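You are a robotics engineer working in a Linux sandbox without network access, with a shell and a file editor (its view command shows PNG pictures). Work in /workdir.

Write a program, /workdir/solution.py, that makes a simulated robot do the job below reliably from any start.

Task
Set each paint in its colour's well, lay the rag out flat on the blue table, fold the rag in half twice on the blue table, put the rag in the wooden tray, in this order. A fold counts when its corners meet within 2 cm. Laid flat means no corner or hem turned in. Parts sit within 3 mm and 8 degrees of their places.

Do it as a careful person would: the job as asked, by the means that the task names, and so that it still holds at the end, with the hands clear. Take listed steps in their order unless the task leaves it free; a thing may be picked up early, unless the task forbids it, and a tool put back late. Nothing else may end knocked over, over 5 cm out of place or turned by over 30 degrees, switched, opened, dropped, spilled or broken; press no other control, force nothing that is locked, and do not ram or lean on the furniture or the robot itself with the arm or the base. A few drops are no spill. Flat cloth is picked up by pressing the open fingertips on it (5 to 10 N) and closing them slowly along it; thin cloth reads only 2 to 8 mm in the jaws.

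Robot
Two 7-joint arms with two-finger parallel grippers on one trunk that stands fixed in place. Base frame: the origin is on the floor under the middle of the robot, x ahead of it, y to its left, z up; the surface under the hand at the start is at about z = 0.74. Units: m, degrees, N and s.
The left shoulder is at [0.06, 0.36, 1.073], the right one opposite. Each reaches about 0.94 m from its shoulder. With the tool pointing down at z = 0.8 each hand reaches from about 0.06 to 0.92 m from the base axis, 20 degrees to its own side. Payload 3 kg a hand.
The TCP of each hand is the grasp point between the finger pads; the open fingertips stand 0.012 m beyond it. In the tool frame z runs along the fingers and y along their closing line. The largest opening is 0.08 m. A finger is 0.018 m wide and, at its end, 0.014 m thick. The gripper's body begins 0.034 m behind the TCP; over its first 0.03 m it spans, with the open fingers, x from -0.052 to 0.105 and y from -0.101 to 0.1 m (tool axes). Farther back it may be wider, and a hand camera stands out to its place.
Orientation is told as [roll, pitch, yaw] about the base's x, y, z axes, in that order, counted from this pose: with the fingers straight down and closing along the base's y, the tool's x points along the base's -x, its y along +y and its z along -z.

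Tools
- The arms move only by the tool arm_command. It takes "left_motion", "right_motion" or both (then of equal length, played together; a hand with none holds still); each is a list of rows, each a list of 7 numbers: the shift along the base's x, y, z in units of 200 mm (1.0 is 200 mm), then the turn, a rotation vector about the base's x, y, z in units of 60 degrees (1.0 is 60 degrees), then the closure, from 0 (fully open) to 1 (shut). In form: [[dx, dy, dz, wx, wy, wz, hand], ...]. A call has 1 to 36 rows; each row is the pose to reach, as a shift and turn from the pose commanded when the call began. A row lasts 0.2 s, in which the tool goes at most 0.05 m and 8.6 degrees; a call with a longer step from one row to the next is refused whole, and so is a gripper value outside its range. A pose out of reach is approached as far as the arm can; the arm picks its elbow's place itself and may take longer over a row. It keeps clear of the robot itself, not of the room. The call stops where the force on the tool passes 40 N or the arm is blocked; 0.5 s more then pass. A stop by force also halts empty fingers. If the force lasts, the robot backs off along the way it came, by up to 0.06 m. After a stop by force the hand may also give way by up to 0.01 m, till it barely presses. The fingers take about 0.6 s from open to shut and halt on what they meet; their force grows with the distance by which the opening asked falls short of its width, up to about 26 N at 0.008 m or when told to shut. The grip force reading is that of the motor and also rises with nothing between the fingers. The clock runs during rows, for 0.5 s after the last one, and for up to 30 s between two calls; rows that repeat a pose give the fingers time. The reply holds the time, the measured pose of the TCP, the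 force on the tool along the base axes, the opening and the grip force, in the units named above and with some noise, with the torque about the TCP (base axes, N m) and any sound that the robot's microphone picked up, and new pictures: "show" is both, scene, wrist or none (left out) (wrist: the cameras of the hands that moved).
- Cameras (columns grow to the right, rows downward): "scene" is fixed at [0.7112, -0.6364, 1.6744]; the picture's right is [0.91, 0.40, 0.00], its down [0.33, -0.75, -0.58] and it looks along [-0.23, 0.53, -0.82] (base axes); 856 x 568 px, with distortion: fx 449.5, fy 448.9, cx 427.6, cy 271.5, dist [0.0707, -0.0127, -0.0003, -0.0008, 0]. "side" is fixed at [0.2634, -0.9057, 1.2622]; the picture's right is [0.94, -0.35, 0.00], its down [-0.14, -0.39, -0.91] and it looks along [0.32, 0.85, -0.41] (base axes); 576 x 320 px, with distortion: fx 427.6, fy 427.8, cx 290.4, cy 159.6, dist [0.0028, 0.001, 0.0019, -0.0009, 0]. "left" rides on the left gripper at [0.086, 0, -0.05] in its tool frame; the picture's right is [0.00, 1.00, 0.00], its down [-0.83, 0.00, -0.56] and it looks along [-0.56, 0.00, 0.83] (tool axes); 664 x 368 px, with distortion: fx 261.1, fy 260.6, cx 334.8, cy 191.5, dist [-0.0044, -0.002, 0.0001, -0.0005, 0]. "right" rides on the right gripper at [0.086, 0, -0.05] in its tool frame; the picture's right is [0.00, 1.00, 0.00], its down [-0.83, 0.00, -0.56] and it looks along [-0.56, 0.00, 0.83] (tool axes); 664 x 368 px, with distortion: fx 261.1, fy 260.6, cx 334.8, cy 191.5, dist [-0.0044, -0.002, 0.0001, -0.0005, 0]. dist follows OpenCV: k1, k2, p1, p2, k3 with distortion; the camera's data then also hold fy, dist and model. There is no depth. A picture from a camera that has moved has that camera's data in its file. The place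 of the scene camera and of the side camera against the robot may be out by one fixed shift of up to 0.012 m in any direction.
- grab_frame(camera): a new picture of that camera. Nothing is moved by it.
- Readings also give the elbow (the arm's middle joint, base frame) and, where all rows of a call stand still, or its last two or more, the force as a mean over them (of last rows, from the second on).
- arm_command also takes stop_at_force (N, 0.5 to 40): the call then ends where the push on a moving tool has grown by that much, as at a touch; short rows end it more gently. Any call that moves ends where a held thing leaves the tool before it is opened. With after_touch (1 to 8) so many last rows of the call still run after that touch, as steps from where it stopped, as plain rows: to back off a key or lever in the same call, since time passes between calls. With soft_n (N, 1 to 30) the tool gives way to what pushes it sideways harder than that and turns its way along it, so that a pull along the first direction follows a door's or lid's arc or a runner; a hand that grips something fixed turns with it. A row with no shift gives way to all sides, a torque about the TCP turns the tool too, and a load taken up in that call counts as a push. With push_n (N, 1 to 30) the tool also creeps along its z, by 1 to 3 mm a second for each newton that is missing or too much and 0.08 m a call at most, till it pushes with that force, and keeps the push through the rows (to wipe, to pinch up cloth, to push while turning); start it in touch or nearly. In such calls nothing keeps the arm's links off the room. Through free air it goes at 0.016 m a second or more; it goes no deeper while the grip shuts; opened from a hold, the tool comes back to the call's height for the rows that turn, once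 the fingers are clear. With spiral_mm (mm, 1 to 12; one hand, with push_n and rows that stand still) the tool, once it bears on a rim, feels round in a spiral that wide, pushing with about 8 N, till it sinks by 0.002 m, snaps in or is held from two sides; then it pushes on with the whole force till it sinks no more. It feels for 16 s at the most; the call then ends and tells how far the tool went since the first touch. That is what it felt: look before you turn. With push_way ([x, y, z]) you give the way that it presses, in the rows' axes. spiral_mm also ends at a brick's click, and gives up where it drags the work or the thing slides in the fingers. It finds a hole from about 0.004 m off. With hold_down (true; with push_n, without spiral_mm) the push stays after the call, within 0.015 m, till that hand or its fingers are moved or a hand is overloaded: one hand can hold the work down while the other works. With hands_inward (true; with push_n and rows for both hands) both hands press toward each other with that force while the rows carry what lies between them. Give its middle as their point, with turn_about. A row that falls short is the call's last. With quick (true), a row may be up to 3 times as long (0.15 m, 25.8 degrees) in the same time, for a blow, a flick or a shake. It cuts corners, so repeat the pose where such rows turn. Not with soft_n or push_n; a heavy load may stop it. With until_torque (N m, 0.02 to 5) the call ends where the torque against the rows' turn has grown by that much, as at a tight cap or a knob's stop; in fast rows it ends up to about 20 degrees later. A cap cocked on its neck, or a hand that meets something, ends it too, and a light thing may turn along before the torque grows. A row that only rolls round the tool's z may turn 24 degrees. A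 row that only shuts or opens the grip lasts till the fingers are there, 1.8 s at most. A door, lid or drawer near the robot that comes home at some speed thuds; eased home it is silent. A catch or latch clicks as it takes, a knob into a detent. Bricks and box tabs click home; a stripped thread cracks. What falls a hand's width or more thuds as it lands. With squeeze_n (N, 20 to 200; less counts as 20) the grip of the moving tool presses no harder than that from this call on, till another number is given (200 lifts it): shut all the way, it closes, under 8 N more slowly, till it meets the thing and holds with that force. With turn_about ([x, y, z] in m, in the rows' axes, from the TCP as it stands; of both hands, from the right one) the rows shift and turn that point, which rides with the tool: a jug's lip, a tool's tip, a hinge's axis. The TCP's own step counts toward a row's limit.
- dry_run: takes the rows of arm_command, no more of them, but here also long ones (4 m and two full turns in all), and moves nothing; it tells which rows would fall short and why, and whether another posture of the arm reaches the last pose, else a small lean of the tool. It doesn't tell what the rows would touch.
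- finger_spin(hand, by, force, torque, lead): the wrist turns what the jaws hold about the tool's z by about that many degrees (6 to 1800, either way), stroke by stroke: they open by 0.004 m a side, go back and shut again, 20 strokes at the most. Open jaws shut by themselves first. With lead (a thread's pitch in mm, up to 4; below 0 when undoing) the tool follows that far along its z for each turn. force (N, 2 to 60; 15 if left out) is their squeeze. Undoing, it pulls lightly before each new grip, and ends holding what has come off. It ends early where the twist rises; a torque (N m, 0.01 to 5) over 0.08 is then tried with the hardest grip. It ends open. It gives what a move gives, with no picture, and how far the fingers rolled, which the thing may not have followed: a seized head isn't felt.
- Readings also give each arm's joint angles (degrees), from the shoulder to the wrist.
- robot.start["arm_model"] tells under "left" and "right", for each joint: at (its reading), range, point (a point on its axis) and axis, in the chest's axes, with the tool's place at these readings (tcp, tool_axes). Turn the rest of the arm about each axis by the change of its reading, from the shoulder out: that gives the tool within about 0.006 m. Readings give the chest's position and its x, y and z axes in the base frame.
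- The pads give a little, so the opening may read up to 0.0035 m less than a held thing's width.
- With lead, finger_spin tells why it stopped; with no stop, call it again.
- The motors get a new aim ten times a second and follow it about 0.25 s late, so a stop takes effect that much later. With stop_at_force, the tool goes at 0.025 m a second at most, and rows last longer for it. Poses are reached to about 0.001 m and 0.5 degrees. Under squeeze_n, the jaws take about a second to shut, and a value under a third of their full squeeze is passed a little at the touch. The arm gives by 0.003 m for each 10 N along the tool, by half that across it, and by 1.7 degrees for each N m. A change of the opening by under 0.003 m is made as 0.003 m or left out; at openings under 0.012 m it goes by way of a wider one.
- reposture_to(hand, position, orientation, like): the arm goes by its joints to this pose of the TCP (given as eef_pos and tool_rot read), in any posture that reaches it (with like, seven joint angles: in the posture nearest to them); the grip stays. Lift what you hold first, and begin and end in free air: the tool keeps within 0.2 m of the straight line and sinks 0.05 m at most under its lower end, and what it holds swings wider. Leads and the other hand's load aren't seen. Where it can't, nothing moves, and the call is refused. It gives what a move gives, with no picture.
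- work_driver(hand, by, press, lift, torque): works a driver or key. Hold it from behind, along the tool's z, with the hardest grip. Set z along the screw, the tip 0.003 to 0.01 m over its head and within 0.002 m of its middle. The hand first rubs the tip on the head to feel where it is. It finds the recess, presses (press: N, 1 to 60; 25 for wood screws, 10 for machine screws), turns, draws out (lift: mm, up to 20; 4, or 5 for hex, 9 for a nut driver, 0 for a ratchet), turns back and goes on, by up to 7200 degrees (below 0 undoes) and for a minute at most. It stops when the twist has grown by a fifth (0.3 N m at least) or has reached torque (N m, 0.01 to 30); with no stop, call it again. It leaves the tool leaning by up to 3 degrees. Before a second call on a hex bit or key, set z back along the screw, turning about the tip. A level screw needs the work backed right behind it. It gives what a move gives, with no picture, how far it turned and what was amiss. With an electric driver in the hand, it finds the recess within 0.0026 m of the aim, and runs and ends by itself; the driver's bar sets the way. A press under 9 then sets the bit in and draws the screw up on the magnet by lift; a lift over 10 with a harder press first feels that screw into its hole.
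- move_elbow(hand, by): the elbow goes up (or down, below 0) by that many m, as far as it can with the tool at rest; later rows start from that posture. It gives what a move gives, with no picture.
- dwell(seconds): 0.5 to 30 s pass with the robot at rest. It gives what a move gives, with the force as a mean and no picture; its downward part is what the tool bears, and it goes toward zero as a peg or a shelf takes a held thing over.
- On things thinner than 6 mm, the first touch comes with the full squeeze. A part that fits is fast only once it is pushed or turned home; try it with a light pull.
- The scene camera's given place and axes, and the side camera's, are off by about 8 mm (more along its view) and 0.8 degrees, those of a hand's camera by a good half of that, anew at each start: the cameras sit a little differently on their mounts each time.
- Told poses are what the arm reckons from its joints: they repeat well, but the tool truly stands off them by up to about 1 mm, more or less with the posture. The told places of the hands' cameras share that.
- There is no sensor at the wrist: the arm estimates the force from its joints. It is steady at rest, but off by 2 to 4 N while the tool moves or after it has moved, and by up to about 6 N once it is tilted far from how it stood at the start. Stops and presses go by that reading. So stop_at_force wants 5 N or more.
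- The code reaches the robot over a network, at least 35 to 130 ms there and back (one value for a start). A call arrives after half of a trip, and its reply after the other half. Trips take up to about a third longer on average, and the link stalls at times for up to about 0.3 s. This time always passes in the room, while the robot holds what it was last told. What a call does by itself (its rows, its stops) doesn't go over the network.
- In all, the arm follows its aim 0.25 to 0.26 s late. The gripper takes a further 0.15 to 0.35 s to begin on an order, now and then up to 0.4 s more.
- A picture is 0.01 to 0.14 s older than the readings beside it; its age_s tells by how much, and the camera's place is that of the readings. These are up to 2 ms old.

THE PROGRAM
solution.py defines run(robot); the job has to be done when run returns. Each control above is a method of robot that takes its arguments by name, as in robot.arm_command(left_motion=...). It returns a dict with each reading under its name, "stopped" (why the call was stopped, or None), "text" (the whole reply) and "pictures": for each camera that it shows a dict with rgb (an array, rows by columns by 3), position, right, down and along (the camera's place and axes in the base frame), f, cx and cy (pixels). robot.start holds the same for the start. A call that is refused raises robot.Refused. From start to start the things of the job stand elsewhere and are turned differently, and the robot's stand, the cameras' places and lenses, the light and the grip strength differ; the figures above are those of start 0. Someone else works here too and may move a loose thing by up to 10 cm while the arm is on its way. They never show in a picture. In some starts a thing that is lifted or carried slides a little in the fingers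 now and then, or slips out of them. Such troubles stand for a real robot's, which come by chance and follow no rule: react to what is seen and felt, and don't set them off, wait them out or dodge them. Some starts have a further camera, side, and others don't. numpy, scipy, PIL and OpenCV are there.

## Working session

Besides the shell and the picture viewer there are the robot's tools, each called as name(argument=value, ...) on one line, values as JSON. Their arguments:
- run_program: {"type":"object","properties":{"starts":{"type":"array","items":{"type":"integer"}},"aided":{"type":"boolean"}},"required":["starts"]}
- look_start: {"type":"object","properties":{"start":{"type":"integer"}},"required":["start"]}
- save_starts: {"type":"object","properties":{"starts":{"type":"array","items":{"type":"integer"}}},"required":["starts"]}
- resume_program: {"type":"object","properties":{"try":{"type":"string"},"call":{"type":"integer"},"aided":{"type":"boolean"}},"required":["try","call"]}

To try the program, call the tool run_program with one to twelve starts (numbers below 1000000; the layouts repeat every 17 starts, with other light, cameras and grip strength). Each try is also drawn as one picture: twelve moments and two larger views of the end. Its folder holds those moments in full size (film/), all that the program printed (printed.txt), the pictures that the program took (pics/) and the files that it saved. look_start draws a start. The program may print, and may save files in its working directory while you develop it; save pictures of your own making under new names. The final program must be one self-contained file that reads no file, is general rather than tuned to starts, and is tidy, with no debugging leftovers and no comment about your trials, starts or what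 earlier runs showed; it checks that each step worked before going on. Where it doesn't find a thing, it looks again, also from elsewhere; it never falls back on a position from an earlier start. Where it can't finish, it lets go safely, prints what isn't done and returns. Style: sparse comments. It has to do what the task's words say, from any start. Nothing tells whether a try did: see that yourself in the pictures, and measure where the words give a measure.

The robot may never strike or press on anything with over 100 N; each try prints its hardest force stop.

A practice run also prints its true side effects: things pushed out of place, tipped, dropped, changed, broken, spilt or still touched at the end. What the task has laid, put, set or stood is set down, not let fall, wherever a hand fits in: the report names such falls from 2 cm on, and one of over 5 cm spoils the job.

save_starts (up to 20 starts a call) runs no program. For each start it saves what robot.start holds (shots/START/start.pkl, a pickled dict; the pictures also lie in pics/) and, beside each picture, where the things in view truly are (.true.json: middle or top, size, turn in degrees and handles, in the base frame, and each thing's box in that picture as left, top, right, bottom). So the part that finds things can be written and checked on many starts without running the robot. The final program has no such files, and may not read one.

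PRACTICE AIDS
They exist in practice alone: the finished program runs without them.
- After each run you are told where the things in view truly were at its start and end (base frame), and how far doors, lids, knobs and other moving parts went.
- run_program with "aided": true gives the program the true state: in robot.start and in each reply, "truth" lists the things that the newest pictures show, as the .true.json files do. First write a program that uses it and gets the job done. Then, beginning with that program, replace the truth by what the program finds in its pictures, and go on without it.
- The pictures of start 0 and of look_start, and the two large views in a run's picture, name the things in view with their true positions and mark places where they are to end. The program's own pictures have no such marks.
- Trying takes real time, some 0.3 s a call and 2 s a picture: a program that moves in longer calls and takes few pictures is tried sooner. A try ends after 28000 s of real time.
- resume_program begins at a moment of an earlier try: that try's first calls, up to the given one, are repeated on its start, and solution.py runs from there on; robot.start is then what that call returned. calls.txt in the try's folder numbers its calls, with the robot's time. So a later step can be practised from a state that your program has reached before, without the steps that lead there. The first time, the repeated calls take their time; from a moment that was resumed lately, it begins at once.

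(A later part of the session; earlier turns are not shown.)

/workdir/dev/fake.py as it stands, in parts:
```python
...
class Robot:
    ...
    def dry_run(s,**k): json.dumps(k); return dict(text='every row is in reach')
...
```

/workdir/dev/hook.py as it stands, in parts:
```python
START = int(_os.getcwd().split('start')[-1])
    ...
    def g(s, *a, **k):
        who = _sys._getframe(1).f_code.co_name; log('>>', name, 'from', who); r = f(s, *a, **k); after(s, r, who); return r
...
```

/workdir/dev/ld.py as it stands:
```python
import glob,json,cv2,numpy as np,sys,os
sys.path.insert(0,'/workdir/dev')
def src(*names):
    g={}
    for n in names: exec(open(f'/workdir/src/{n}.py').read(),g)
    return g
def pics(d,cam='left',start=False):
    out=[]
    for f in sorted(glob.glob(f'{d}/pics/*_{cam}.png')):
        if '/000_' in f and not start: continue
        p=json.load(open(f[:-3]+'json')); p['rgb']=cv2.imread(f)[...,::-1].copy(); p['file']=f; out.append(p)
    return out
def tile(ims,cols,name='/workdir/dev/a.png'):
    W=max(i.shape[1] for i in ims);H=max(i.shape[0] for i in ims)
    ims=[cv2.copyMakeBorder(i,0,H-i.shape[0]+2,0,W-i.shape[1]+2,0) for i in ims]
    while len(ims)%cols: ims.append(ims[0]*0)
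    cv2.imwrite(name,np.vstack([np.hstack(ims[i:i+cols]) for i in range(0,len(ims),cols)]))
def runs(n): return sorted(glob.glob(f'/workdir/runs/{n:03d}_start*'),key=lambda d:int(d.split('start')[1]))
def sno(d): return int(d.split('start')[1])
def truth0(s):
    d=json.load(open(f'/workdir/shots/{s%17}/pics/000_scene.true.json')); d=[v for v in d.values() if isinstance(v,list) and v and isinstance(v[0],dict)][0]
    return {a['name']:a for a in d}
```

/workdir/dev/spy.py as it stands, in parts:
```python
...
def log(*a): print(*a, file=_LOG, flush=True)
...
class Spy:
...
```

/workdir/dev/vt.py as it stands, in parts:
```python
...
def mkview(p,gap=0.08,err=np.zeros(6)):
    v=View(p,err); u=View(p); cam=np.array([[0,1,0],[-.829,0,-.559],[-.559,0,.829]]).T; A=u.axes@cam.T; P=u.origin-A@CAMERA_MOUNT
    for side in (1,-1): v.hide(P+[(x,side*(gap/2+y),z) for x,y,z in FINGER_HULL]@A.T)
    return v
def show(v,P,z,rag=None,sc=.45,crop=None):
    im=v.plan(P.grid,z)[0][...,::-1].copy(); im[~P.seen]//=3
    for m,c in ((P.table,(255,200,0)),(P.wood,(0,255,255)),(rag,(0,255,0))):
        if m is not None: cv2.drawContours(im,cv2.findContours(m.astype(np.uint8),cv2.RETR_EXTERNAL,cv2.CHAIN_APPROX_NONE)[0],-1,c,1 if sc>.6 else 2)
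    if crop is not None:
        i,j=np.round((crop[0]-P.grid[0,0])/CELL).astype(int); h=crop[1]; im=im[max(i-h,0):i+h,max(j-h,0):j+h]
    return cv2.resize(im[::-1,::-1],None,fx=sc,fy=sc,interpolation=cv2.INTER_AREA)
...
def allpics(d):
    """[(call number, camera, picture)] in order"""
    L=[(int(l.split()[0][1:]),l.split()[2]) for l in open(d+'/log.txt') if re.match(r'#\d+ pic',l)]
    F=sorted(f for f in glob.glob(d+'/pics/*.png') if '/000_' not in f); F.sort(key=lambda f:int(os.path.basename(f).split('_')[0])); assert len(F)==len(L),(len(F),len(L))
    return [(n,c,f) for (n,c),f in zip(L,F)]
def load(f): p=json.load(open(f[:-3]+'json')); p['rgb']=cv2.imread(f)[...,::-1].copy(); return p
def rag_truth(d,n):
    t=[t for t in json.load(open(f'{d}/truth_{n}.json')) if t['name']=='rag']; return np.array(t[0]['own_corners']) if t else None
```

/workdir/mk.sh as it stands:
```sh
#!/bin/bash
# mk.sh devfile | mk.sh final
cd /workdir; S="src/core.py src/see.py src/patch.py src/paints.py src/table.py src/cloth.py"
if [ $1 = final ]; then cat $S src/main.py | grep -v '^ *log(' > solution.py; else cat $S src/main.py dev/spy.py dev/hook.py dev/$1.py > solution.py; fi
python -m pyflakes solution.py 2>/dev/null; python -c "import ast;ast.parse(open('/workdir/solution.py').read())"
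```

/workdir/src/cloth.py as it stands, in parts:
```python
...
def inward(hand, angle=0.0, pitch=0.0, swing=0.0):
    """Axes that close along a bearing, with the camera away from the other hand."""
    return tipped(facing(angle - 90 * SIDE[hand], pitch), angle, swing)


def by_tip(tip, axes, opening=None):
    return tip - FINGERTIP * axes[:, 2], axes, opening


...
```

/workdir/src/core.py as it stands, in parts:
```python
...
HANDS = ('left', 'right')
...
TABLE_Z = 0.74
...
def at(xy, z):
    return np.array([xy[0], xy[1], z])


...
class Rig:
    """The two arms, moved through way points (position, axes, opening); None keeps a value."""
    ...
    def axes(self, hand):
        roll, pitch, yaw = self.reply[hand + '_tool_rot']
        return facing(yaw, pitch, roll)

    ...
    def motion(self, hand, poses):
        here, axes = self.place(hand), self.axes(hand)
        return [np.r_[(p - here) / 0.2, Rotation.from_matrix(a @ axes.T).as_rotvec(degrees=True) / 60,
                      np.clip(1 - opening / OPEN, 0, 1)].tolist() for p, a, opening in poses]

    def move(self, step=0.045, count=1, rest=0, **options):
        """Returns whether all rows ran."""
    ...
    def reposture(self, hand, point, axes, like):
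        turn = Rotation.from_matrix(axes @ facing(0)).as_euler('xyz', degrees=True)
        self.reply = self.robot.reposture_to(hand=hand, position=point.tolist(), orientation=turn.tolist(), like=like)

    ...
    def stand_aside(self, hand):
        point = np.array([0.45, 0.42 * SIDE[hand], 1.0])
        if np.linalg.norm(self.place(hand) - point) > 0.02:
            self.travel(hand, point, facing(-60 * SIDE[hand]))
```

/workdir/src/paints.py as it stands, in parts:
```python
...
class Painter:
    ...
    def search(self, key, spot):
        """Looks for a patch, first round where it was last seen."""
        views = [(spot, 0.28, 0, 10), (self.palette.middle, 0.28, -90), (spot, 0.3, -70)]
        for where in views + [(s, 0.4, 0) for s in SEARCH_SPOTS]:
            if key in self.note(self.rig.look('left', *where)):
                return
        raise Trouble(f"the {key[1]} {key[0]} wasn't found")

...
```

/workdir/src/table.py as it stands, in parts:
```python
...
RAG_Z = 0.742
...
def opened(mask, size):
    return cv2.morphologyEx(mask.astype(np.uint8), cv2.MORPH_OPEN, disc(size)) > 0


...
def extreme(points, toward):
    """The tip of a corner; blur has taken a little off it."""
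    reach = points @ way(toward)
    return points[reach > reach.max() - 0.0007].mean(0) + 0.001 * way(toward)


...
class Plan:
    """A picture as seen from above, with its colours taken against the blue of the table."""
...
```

View /workdir/dev/a.png

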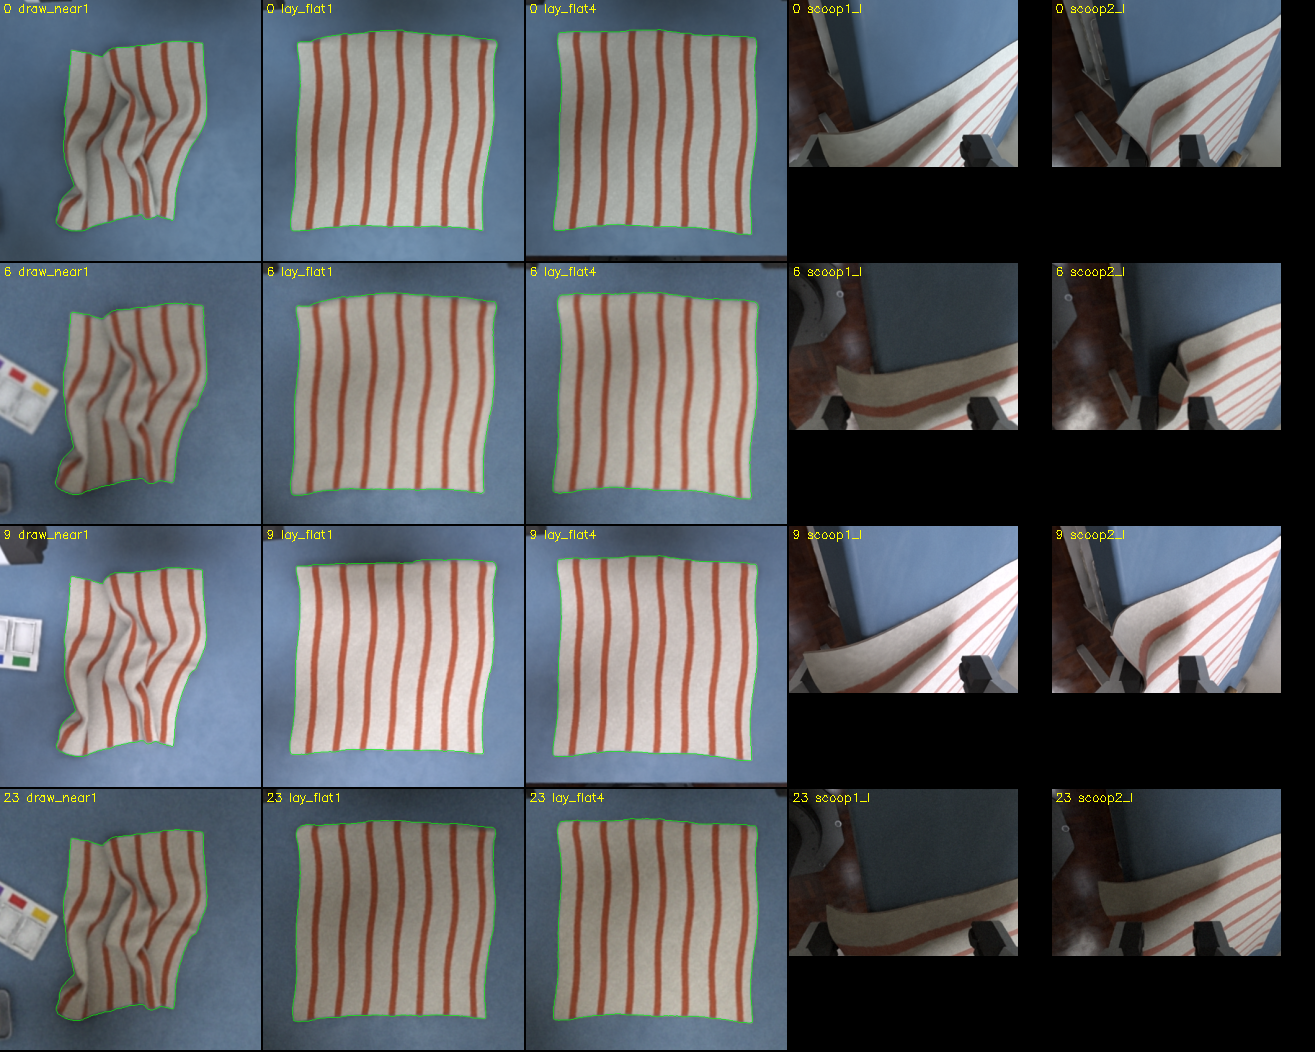

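```bash
cd /workdir && for s in 16 9 5 1; do echo "== $s"; python - <<E
import re
L=open('/workdir/runs/055_start$s/log.txt').read().split('\n')
for tag in ('>> scoop from first_fold','>> scoop from second_fold'):
    i=[k for k,l in enumerate(L) if l.startswith(tag)][0]
    j=[k for k,l in enumerate(L) if l.startswith('>> look') and k>i][0]
    print(tag)
    for h in 'lr':
        q=[re.search(r'q=(.*)',l)[1].replace(', ',' ') for l in L[i:j] if l.startswith('    '+h+' ')]
        print(h,' '.join(q[k] for k in (0,1,3,5,6,7,8) if k<len(q)))
E
done; python - <<E
import pickle;S=pickle.load(open('/workdir/shots/0/start.pkl','rb'));print(S['arm_model']['left']['range'],S['arm_model']['right']['range'])
E
```

```text
== 16
>> scoop from first_fold
l [15 -5 8 152 2 33 -69] [27 -6 -7 155 -129 19 55] [37 25 -1 148 -138 36 83] [39 20 0 152 -136 39 82] [32 7 -11 151 -76 7 6] [9 49 11 82 1 78 -72] [10 56 10 73 0 80 -72]
r [35 -4 -10 150 -1 34 -64] [28 -5 -4 155 -125 21 54] [35 26 3 146 -135 37 80] [36 21 4 150 -132 39 79] [29 8 -5 149 -75 8 7] [8 50 15 81 -2 78 -69] [8 57 14 73 -2 80 -70]
>> scoop from second_fold
l [22 -1 9 148 23 28 -79] [20 0 10 148 -144 16 76] [26 29 15 142 -147 37 86] [27 24 16 146 -144 41 86] [33 15 -7 140 -96 -3 31] [-15 21 42 137 -23 16 -46] [-15 24 42 134 -22 19 -48]
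r [76 0 -44 147 22 28 -78] [74 0 -43 147 -141 16 73] [57 29 -12 138 -148 30 101] [60 25 -12 143 -144 33 97] [60 22 -30 127 -134 -12 78] [35 34 -6 101 -164 -33 107] [35 34 -6 100 -163 -33 107]
== 9
>> scoop from first_fold
l [24 -3 1 150 0 33 -65] [28 -5 -4 154 -122 21 52] [34 26 5 146 -133 37 78] [35 21 6 150 -130 40 78] [27 9 -2 148 -73 10 6] [6 51 17 80 -3 79 -68] [8 58 16 70 -4 81 -68]
r [7 -5 16 151 2 33 -69] [27 -6 -6 155 -128 19 54] [37 25 0 147 -138 36 82] [38 20 0 152 -135 38 82] [32 8 -10 150 -76 7 7] [9 50 12 81 0 78 -71] [10 56 11 73 0 80 -72]
>> scoop from second_fold
l [14 0 19 147 22 28 -77] [14 1 17 146 -139 16 72] [20 30 21 141 -144 39 82] [22 26 22 145 -141 42 82] [20 16 8 139 -93 1 28] [-8 60 41 80 -16 68 -57] [-5 66 39 69 -17 72 -59]
r [76 -2 -46 149 20 27 -77] [69 -1 -40 148 -144 16 75] [53 29 -10 140 -151 30 101] [56 24 -10 145 -146 34 98] [54 20 -25 129 -138 -11 80] [-9 60 42 80 -18 69 -57] [-6 66 41 70 -18 72 -59]
== 5
>> scoop from first_fold
l [20 3 3 142 0 35 -68] [22 1 -2 146 -126 18 52] [26 28 6 140 -136 34 74] [27 24 7 144 -135 37 75] [23 8 1 149 -75 9 7] [6 54 17 76 -4 80 -68] [8 62 16 63 -5 85 -69]
r [6 2 14 143 -1 35 -69] [8 1 10 147 -131 16 55] [13 28 16 142 -140 37 72] [15 24 17 146 -138 40 73] [11 7 10 150 -80 9 9] [-1 53 24 80 -10 80 -66] [2 60 22 69 -10 83 -68]
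>> scoop from second_fold
l [7 7 22 139 16 30 -75] [21 7 7 138 -140 14 70] [26 32 12 133 -147 32 83] [28 28 12 137 -144 36 82] [34 15 -6 140 -88 -2 25] [-6 58 38 80 -13 67 -59] [-2 65 36 69 -13 71 -60]
r [48 6 -21 140 25 32 -84] [24 6 2 139 -149 12 77] [26 31 9 135 -151 32 87] [28 26 10 140 -149 35 86] [42 16 -17 138 -105 -6 41] [-7 57 38 82 -13 68 -60] [-5 63 36 73 -13 69 -61]
== 1
>> scoop from first_fold
l [18 -11 11 158 4 32 -65] [32 -13 -4 163 -119 23 51] [43 21 3 154 -128 32 82] [49 17 7 160 -121 45 85] [36 -1 -4 161 -81 12 21] [26 36 -4 106 14 67 -77] [25 41 -4 101 14 67 -78]
r [36 -12 -10 159 -4 32 -61] [34 -14 -9 164 -122 23 52] [43 21 2 156 -130 32 84] [48 16 6 162 -124 45 87] [35 -2 -6 162 -84 11 22] [28 35 -7 108 16 67 -79] [27 40 -7 102 16 67 -79]
>> scoop from second_fold
l [48 -6 -11 155 20 25 -71] [41 -6 -5 155 -134 19 70] [50 25 2 147 -139 29 96] [58 20 3 153 -131 42 94] [48 8 -11 148 -106 2 51] [-4 41 34 109 0 52 -62] [-2 46 32 103 -2 53 -62]
r [98 -20 -71 157 -19 25 -46] [44 -8 -12 156 -138 19 71] [50 23 1 149 -144 30 99] [56 19 3 156 -134 43 96] [46 6 -11 149 -116 1 58] [-7 40 34 111 -1 52 -63] [-6 45 32 106 -2 52 -64]
[[-164.0, 164.0], [-99.0, 99.0], [-164.0, 164.0], [6.0, 174.0], [-164.0, 164.0], [-33.0, 179.0], [-209.0, 119.0]] [[-164.0, 164.0], [-99.0, 99.0], [-164.0, 164.0], [6.0, 174.0], [-164.0, 164.0], [-33.0, 179.0], [-209.0, 119.0]]
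```

```bash
cd /workdir/dev && cat > vt4.py <<'E'
from vt import *
for d in runs(int(sys.argv[1])):
    L=open(d+'/log.txt').read().split('\n')
    e=[l for l in L if l.startswith('N table')]
    if not e: continue
    edge=int(e[0].split()[2])
    for tag in ('N shut_first_fold1','N shut_second_fold1'):
        i=[k for k,l in enumerate(L) if l.startswith(tag)]
        if not i: continue
        P=[int(l.split()[0][1:]) for l in L[i[0]:] if re.match(r'#\d+ pic',l)][:5]
        out=[]
        for n in (P[0],P[1],P[2],P[4]) if len(P)>4 else []:
            c=rag_truth(d,n)
            if c is not None: out.append(' '.join('%d,%d'%(round(c[k,0]*1000-edge),round(c[k,1]*1000)) for k in ((3,2) if 'first' in tag else (3,0))))
        print(sno(d),tag[7:9],' | '.join(out))
E
python vt4.py 55
```

```text
0 fi 297,161 296,-158 | 295,160 295,-158 | 295,160 295,-158 | 296,160 296,-158
0 se 300,-91 301,-79 | 296,-91 297,-79 | 296,-91 297,-79 | 296,-92 298,-81
1 fi 295,167 295,-151 | 292,165 293,-150 | 292,165 293,-150 | 294,165 295,-150
1 se 296,-88 299,-80 | 295,-88 298,-81 | 295,-88 298,-81 | 295,-88 299,-81
4 fi 295,218 293,-103 | 262,211 253,-108 | 262,211 253,-108 | 263,211 255,-108
4 se 299,-17 306,-10 | 250,-29 257,-23 | 250,-29 257,-24 | 250,-29 258,-24
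5 fi 298,154 296,-168 | 260,152 257,-168 | 260,152 257,-168 | 261,152 259,-168
5 se 299,-84 302,-79 | 253,-87 256,-83 | 253,-87 256,-83 | 253,-87 256,-83
6 fi 294,166 300,-153 | 295,166 297,-152 | 295,166 297,-152 | 297,166 298,-152
6 se 300,-86 298,-67 | 300,-86 298,-67 | 300,-86 298,-66 | 300,-87 298,-75
8 fi 298,159 296,-155 | 296,158 294,-155 | 296,158 294,-155 | 296,159 297,-154
8 se 300,-86 301,-78 | 296,-86 298,-78 | 296,-86 298,-78 | 296,-86 299,-79
9 fi 295,164 295,-157 | 292,161 292,-158 | 292,161 292,-158 | 294,161 294,-158
9 se 301,-77 307,-72 | 293,-80 299,-76 | 293,-81 299,-76 | 293,-80 299,-76
13 fi 295,127 295,-191 | 293,126 294,-191 | 293,126 294,-191 | 294,126 297,-190
13 se 298,-114 299,-105 | 295,-115 296,-106 | 295,-115 296,-106 | 294,-115 297,-107
14 fi 296,185 296,-136 | 294,183 293,-136 | 294,183 293,-136 | 295,183 295,-136
14 se 301,-59 306,-54 | 292,-63 297,-59 | 293,-63 297,-59 | 292,-63 297,-59
16 fi 295,174 293,-145 | 293,173 291,-144 | 293,173 291,-144 | 294,173 292,-144
16 se 298,-62 301,-58 | 290,-66 292,-62 | 290,-66 293,-62 | 290,-66 293,-62
23 fi 
```

```bash
cd /workdir && cat > dev/r2.py <<'E'

def run(robot):
    rig = Rig(Spy(robot)); edge = {6: 0.245, 1: 0.295}[START % 17]
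    for h, ys, pitch in (('left', (0.125,), 0), ('right', (-0.145, -0.05, -0.3), 0), ('left', (0.05,), -12), ('right', (-0.07,), -12)):
        rig.stand_aside(HANDS[h == 'left'])
        def pose(x, y, z, swing, opening=0.08):
            across = opening / 2 * np.array([np.cos(np.radians(swing)), 0, np.sin(np.radians(swing))])
            return by_tip([edge + x, y, TABLE_Z + z] + across, inward(h, 0, pitch, swing), opening)
        p, a, o = pose(0.55 - edge, ys[0], 0.14, 45)
        rig.move(**{h: (p, inward(h, 0, pitch), o)}); rig.reposture(h, p, a, [30, 15, 15, 130, -140, 25, 70])
        for y in ys:
            rig.move(**{h: pose(-0.01, y, 0.06, 25)})
            for s in ((18, 20, 22, 24, 27) if edge < 0.27 else (27, 31, 35, 40)):
                out = []
                for x in (-0.04, -0.03, -0.02, -0.01):
                    lo, hi = 0.0, 0.048
                    for _ in range(5):
                        d = (lo + hi) / 2
                        t = robot.dry_run(**{h + '_motion': rig.motion(h, [pose(x, y, 0.02, s), pose(x, y, -d, s)])})['text']
                        if 'short' in t: hi = d; why = t
                        else: lo = d
                    out.append(round(lo * 1000, 1))
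                log('N', h, y, pitch, s, out, 'upper', round(80 * np.sin(np.radians(s))), why[:150] if s in (22, 35) else '')
        rig.move(**{h: pose(0.1, y, 0.14, 45)}); rig.move(**{h: (None, inward(h), None)})
E
./mk.sh r2
```

```text
(no output)
```

run_program(starts=[6,1], aided=true)

```text
start 6: the program ran to its end; ended at 111 s after 626 calls; force stops 0; side effects: none; picture: runs/056_start6/film.png
truly, at the start (base frame, m): enamel palette middle [0.499, 0.372, 0.745], turned 59.0 degrees; paint pan middle [0.314, 0.455, 0.751], turned -86.0 degrees; paint pan middle [0.321, 0.362, 0.751], turned -81.0 degrees; paint pan middle [0.307, 0.547, 0.751], turned -91.0 degrees; paint pan middle [0.31, 0.501, 0.751], turned -81.0 degrees; paint pan middle [0.317, 0.408, 0.751], turned -91.0 degrees; rag middle [0.467, 0.144, 0.75], its own corners [[0.326, 0.244, 0.741], [0.329, 0.07, 0.744], [0.614, 0.023, 0.741], [0.604, 0.235, 0.741]], 59% lying open; blue table top [0.595, 0.14, 0.74], turned 90.0 degrees; cloth tray top [0.512, -0.154, 0.745], turned -74.0 degrees; wooden tray middle [0.512, -0.154, 0.755], turned -74.0 degrees; grey paint tray middle [0.314, 0.455, 0.745], turned -86.0 degrees
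truly, at the end (base frame, m): enamel palette middle [0.499, 0.372, 0.745], turned 59.0 degrees; paint pan middle [0.314, 0.455, 0.751], turned -86.0 degrees; paint pan middle [0.321, 0.362, 0.751], turned -81.0 degrees; paint pan middle [0.307, 0.547, 0.751], turned -91.0 degrees; paint pan middle [0.31, 0.501, 0.751], turned -81.0 degrees; paint pan middle [0.317, 0.408, 0.751], turned -91.0 degrees; rag middle [0.467, 0.144, 0.75], its own corners [[0.326, 0.244, 0.741], [0.329, 0.07, 0.744], [0.614, 0.023, 0.741], [0.604, 0.235, 0.741]], 59% lying open; blue table top [0.595, 0.14, 0.74], turned 90.0 degrees; cloth tray top [0.512, -0.154, 0.745], turned -74.0 degrees; wooden tray middle [0.512, -0.154, 0.755], turned -74.0 degrees; grey paint tray middle [0.314, 0.455, 0.745], turned -86.0 degrees

start 1: the program ran to its end; ended at 138 s after 506 calls; force stops 0; side effects: none; picture: runs/056_start1/film.png
truly, at the start (base frame, m): enamel palette middle [0.578, 0.441, 0.745], turned -78.0 degrees; paint pan middle [0.404, 0.49, 0.751], turned -69.0 degrees; paint pan middle [0.437, 0.404, 0.751], turned -64.0 degrees; paint pan middle [0.371, 0.577, 0.751], turned -74.0 degrees; paint pan middle [0.387, 0.534, 0.751], turned -64.0 degrees; paint pan middle [0.421, 0.447, 0.751], turned -74.0 degrees; rag middle [0.517, 0.194, 0.751], its own corners [[0.376, 0.294, 0.741], [0.38, 0.12, 0.744], [0.659, 0.072, 0.741], [0.654, 0.285, 0.741]], 57% lying open; blue table top [0.645, 0.19, 0.74], turned 90.0 degrees; cloth tray top [0.501, -0.035, 0.745], turned -96.0 degrees; wooden tray middle [0.501, -0.035, 0.755], turned -96.0 degrees; grey paint tray middle [0.404, 0.49, 0.745], turned -69.0 degrees
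truly, at the end (base frame, m): enamel palette middle [0.578, 0.441, 0.745], turned -78.0 degrees; paint pan middle [0.404, 0.49, 0.751], turned -69.0 degrees; paint pan middle [0.437, 0.404, 0.751], turned -64.0 degrees; paint pan middle [0.371, 0.577, 0.751], turned -74.0 degrees; paint pan middle [0.387, 0.534, 0.751], turned -64.0 degrees; paint pan middle [0.421, 0.447, 0.751], turned -74.0 degrees; rag middle [0.517, 0.194, 0.751], its own corners [[0.376, 0.294, 0.741], [0.38, 0.12, 0.744], [0.659, 0.072, 0.741], [0.654, 0.285, 0.741]], 57% lying open; blue table top [0.645, 0.19, 0.74], turned 90.0 degrees; cloth tray top [0.501, -0.035, 0.745], turned -96.0 degrees; wooden tray middle [0.501, -0.035, 0.755], turned -96.0 degrees; grey paint tray middle [0.404, 0.49, 0.745], turned -69.0 degrees
```

```bash
cd /workdir && for s in 6 1; do grep -E '^N ' runs/056_start$s/log.txt | cut -c1-200; grep -A1 reposture runs/056_start$s/log.txt | grep -o 'q=.*'; done
```

```text
N left 0.125 0 18 [25.5, 25.5, 25.5, 30.0] upper 25 
N left 0.125 0 20 [24.0, 24.0, 24.0, 28.5] upper 27 
N left 0.125 0 22 [21.0, 21.0, 21.0, 25.5] upper 30 left hand would fall short: row 2 (row 2: the arm would meet the robot's body; short by 0.004 m and 0.0 degrees; no clear posture reaches the last p
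N left 0.125 0 24 [18.0, 18.0, 18.0, 22.5] upper 33 
N left 0.125 0 27 [16.5, 16.5, 16.5, 18.0] upper 36 
N right -0.145 0 18 [25.5, 25.5, 25.5, 30.0] upper 25 
N right -0.145 0 20 [22.5, 22.5, 22.5, 27.0] upper 27 
N right -0.145 0 22 [21.0, 21.0, 21.0, 24.0] upper 30 right hand would fall short: row 2 (row 2: the arm would meet the robot's body; short by 0.004 m and 0.0 degrees; no clear posture reaches the las
N right -0.145 0 24 [18.0, 18.0, 18.0, 21.0] upper 33 
N right -0.145 0 27 [15.0, 15.0, 15.0, 16.5] upper 36 
N right -0.05 0 18 [25.5, 25.5, 25.5, 30.0] upper 25 
N right -0.05 0 20 [24.0, 24.0, 24.0, 28.5] upper 27 
N right -0.05 0 22 [21.0, 21.0, 21.0, 25.5] upper 30 right hand would fall short: row 2 (row 2: the arm would meet the robot's body; short by 0.004 m and 0.0 degrees; no clear posture reaches the last
N right -0.05 0 24 [19.5, 19.5, 19.5, 22.5] upper 33 
N right -0.05 0 27 [16.5, 16.5, 16.5, 18.0] upper 36 
N right -0.3 0 18 [0.0, 0.0, 0.0, 0.0] upper 25 
N right -0.3 0 20 [0.0, 0.0, 0.0, 0.0] upper 27 
N right -0.3 0 22 [0.0, 0.0, 0.0, 0.0] upper 30 right hand would fall short: row 1, 2 (row 1: the arm would meet the robot's body; short by 0.011 m and 1.0 degrees; no clear posture reaches the last
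N right -0.3 0 24 [0.0, 0.0, 0.0, 0.0] upper 33 
N right -0.3 0 27 [0.0, 0.0, 0.0, 0.0] upper 36 
N left 0.05 -12 18 [22.5, 22.5, 22.5, 27.0] upper 25 
N left 0.05 -12 20 [19.5, 19.5, 19.5, 25.5] upper 27 
N left 0.05 -12 22 [18.0, 18.0, 18.0, 22.5] upper 30 left hand would fall short: row 2 (row 2: the arm would meet the robot's body; short by 0.004 m and 0.0 degrees; no clear posture reaches the last 
N left 0.05 -12 24 [15.0, 15.0, 15.0, 19.5] upper 33 
N left 0.05 -12 27 [12.0, 12.0, 12.0, 15.0] upper 36 
N right -0.07 -12 18 [22.5, 22.5, 22.5, 27.0] upper 25 
N right -0.07 -12 20 [19.5, 19.5, 19.5, 25.5] upper 27 
N right -0.07 -12 22 [18.0, 18.0, 18.0, 22.5] upper 30 right hand would fall short: row 2 (row 2: the arm would meet the robot's body; short by 0.004 m and 0.0 degrees; no clear posture reaches the la
N right -0.07 -12 24 [15.0, 15.0, 15.0, 18.0] upper 33 
N right -0.07 -12 27 [12.0, 12.0, 12.0, 15.0] upper 36 
q=[33, 12, -11, 132, -114, 15, 42]
q=[27, 11, -7, 133, -117, 15, 44]
q=[22, 17, 5, 124, -128, 11, 57]
q=[16, 16, 10, 125, -133, 11, 59]
N left 0.125 0 27 [43.5, 46.5, 46.5, 46.5] upper 36 
N left 0.125 0 31 [33.0, 46.5, 46.5, 46.5] upper 41 
N left 0.125 0 35 [24.0, 36.0, 46.5, 46.5] upper 46 left hand would fall short: row 2 (row 2: the arm would meet the robot's body; short by 0.004 m and 0.0 degrees; no clear posture reaches the last p
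N left 0.125 0 40 [13.5, 24.0, 34.5, 45.0] upper 51 
N right -0.145 0 27 [45.0, 46.5, 46.5, 46.5] upper 36 
N right -0.145 0 31 [34.5, 46.5, 46.5, 46.5] upper 41 
N right -0.145 0 35 [25.5, 37.5, 46.5, 46.5] upper 46 right hand would fall short: row 2 (row 2: the arm would meet the robot's body; short by 0.004 m and 0.0 degrees; no clear posture reaches the las
N right -0.145 0 40 [15.0, 25.5, 36.0, 46.5] upper 51 
N right -0.05 0 27 [43.5, 46.5, 46.5, 46.5] upper 36 
N right -0.05 0 31 [33.0, 46.5, 46.5, 46.5] upper 41 
N right -0.05 0 35 [24.0, 36.0, 46.5, 46.5] upper 46 right hand would fall short: row 2 (row 2: the arm would meet the robot's body; short by 0.004 m and 0.0 degrees; no clear posture reaches the last
N right -0.05 0 40 [13.5, 24.0, 34.5, 45.0] upper 51 
N right -0.3 0 27 [0.0, 46.5, 46.5, 46.5] upper 36 
N right -0.3 0 31 [0.0, 46.5, 46.5, 46.5] upper 41 
N right -0.3 0 35 [0.0, 0.0, 46.5, 46.5] upper 46 right hand would fall short: row 1, 2 (row 1: joint 4 at its end (1 is at the shoulder); short by 0.012 m and 3.0 degrees; no clear posture reaches th
N right -0.3 0 40 [0.0, 0.0, 0.0, 0.0] upper 51 
N left 0.05 -12 27 [43.5, 46.5, 46.5, 46.5] upper 36 
N left 0.05 -12 31 [33.0, 46.5, 46.5, 46.5] upper 41 
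N left 0.05 -12 35 [24.0, 36.0, 46.5, 46.5] upper 46 left hand would fall short: row 2 (row 2: the arm would meet the robot's body; short by 0.004 m and 0.0 degrees; no clear posture reaches the last 
N left 0.05 -12 40 [15.0, 24.0, 34.5, 46.5] upper 51 
N right -0.07 -12 27 [43.5, 46.5, 46.5, 46.5] upper 36 
N right -0.07 -12 31 [31.5, 46.5, 46.5, 46.5] upper 41 
N right -0.07 -12 35 [24.0, 34.5, 46.5, 46.5] upper 46 right hand would fall short: row 2 (row 2: the arm would meet the robot's body; short by 0.003 m and 0.0 degrees; no clear posture reaches the la
N right -0.07 -12 40 [13.5, 24.0, 33.0, 45.0] upper 51 
q=[32, 12, -9, 132, -113, 16, 42]
q=[27, 11, -6, 133, -117, 15, 44]
q=[22, 17, 5, 124, -128, 11, 56]
q=[17, 16, 8, 125, -132, 11, 58]
```

```bash
cd /workdir/dev && cat > vt5.py <<'E'
from vt import *
ims=[]
for d in runs(55):
    L=open(d+'/log.txt').read().split('\n'); A={n:(c,f) for n,c,f in allpics(d)}; out=[]
    err=np.zeros(6)
    for tag in ('N shut_first_fold1','N shut_second_fold1'):
        i=[k for k,l in enumerate(L) if l.startswith(tag)]
        if not i: continue
        P=[int(l.split()[0][1:]) for l in L[i[0]:] if re.match(r'#\d+ pic right',l)][:1]
        if not P or rag_truth(d,P[0]) is None: continue
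        c=rag_truth(d,P[0]); corner=c[2 if 'first' in tag else 3,:2]
        v=mkview(load(A[P[0]][1]),0.003,err); p=Plan(v,RAG_Z); m=opened(p.pale,5)
        near=p.grid[m&(np.abs(p.grid-corner).max(-1)<0.03)]
        if len(near)<200: out.append('none'); continue
        e=extreme(near,-45); out.append(str(np.round((e-corner)*1000,1)))
        if 'first' in tag: err[:3]=v.axes.T@at(corner-e,0)
        else: out.append('c0-c3 '+str(np.round((c[0]-c[3])*1000)))
        ims.append(show(v,p,RAG_Z,m,2,(corner,45)))
    print(sno(d),*out)
tile(ims,8)
E
python vt5.py
```

```text
0 [0.6 1.8] [-1.8 -2.6] c0-c3 [ 1. 12. 12.]
1 [1.  0.8] [-0.9 -1.1] c0-c3 [ 3.  7. 10.]
2
4 [5.4 0.9] [-1.5 -2.3] c0-c3 [7. 5. 9.]
5 [-0.5  1.2] [-2.6 -1.7] c0-c3 [3. 4. 1.]
6 [1.8 3.4] [-1.1 -2.4] c0-c3 [-2. 20. 18.]
8 [-4.7 -3.4] [ 1.3 -0.5] c0-c3 [ 2.  8. 12.]
9 [6.7 3.4] [-2.4 -3.7] c0-c3 [6. 4. 3.]
13 [ 3.8 -7.1] [-1.2 -1.9] c0-c3 [ 1.  9. 13.]
14 [-3.5 -1.6] [ 0.7 -2.1] c0-c3 [5. 4. 1.]
16 [4.  1.4] [13.2  3.6] c0-c3 [3. 4. 5.]
23
```

View /workdir/dev/a.png

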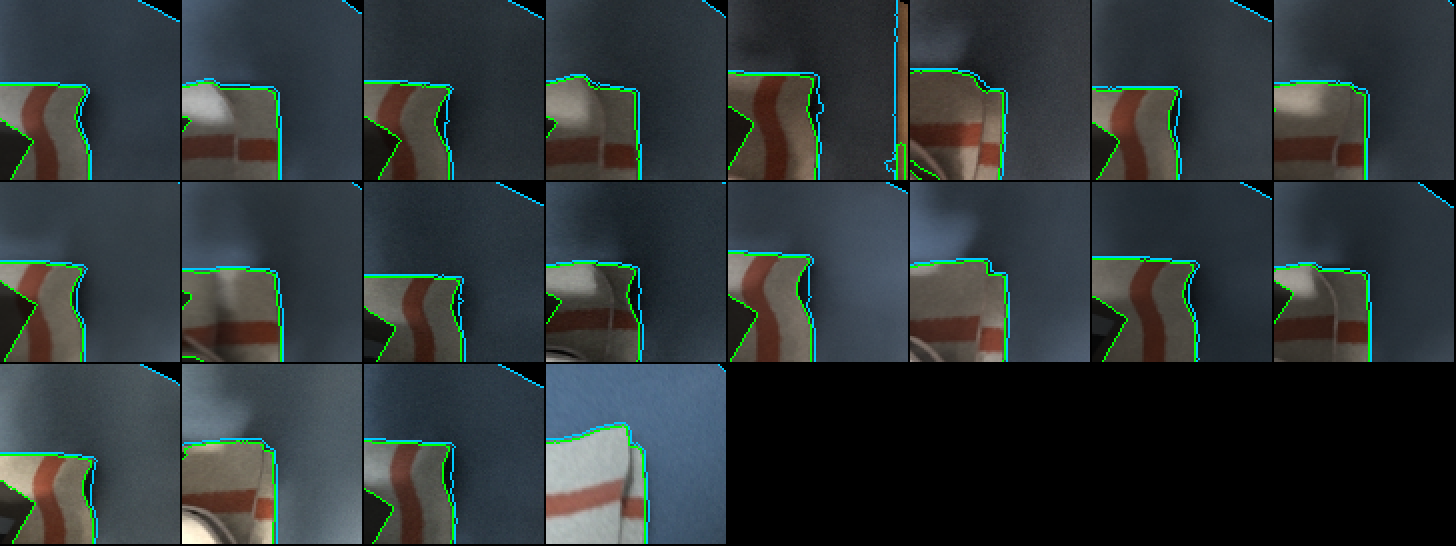

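```bash
cd /workdir/dev && cat > vt6.py <<'E'
from vt import *
def nums(l,k): return np.array(re.search(k+r' \[(.*?)\]',l)[1].split(),float)
for d in runs(int(sys.argv[1])):
    L=open(d+'/log.txt').read().split('\n'); g=lambda t:next((l for l in L if l.startswith(t+' ')),None)
    a,b,t,t1=g('SEE second_fold1'),g('SEE second_fold2'),g('UV second_fold2'),g('UV second_fold1')
    if not b: continue
    u,v=nums(a,' u'),nums(a,' v'); ln=np.hypot(u[2]-u[1],v[2]-v[1]); tu,tz=nums(t,' u'),nums(t,' z'); u1=nums(t1,' u')
    print(sno(d),'len',round(ln),'est',round(ln-nums(b,' u')[2]),'true c1,c2',-tu[1],-tu[2],'| look1 near',u[1]-u1[[1,2]],'far',u[2]-u1[[0,3]],'look2 far',nums(b,' u')[2]-tu[[0,3]],'c3-c2',tu[3]-tu[2],u1[3]-u1[2])
E
python vt6.py 55
```

```text
0 len 317 est 18 true c1,c2 16.0 18.0 | look1 near [-3.  0.] far [-1.  0.] look2 far [-2. -1.] c3-c2 318.0 317.0
1 len 316 est 19 true c1,c2 19.0 20.0 | look1 near [0. 1.] far [-2.  1.] look2 far [-2.  1.] c3-c2 316.0 316.0
4 len 331 est 19 true c1,c2 13.0 22.0 | look1 near [-8.  3.] far [ 6. 13.] look2 far [ 6. 13.] c3-c2 321.0 321.0
5 len 322 est 21 true c1,c2 16.0 21.0 | look1 near [-5.  1.] far [1. 4.] look2 far [-1.  2.] c3-c2 320.0 319.0
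6 len 318 est 18 true c1,c2 14.0 19.0 | look1 near [-6.  0.] far [4. 1.] look2 far [2. 0.] c3-c2 319.0 317.0
8 len 314 est 15 true c1,c2 16.0 15.0 | look1 near [-1. -2.] far [-2. -1.] look2 far [-2. -1.] c3-c2 315.0 313.0
9 len 324 est 16 true c1,c2 14.0 19.0 | look1 near [-5.  1.] far [1. 6.] look2 far [1. 7.] c3-c2 320.0 319.0
13 len 319 est 20 true c1,c2 18.0 20.0 | look1 near [-1.  2.] far [3. 4.] look2 far [0. 1.] c3-c2 318.0 317.0
14 len 321 est 16 true c1,c2 15.0 19.0 | look1 near [-4.  1.] far [-2.  2.] look2 far [-1.  4.] c3-c2 320.0 319.0
16 len 323 est 18 true c1,c2 18.0 21.0 | look1 near [-1.  2.] far [5. 7.] look2 far [4. 7.] c3-c2 319.0 318.0
23 len 312 est 1 true c1,c2 30.0 3.0 | look1 near [113.  -2.] far [98. -1.] look2 far [29.  2.] c3-c2 312.0 265.0
```

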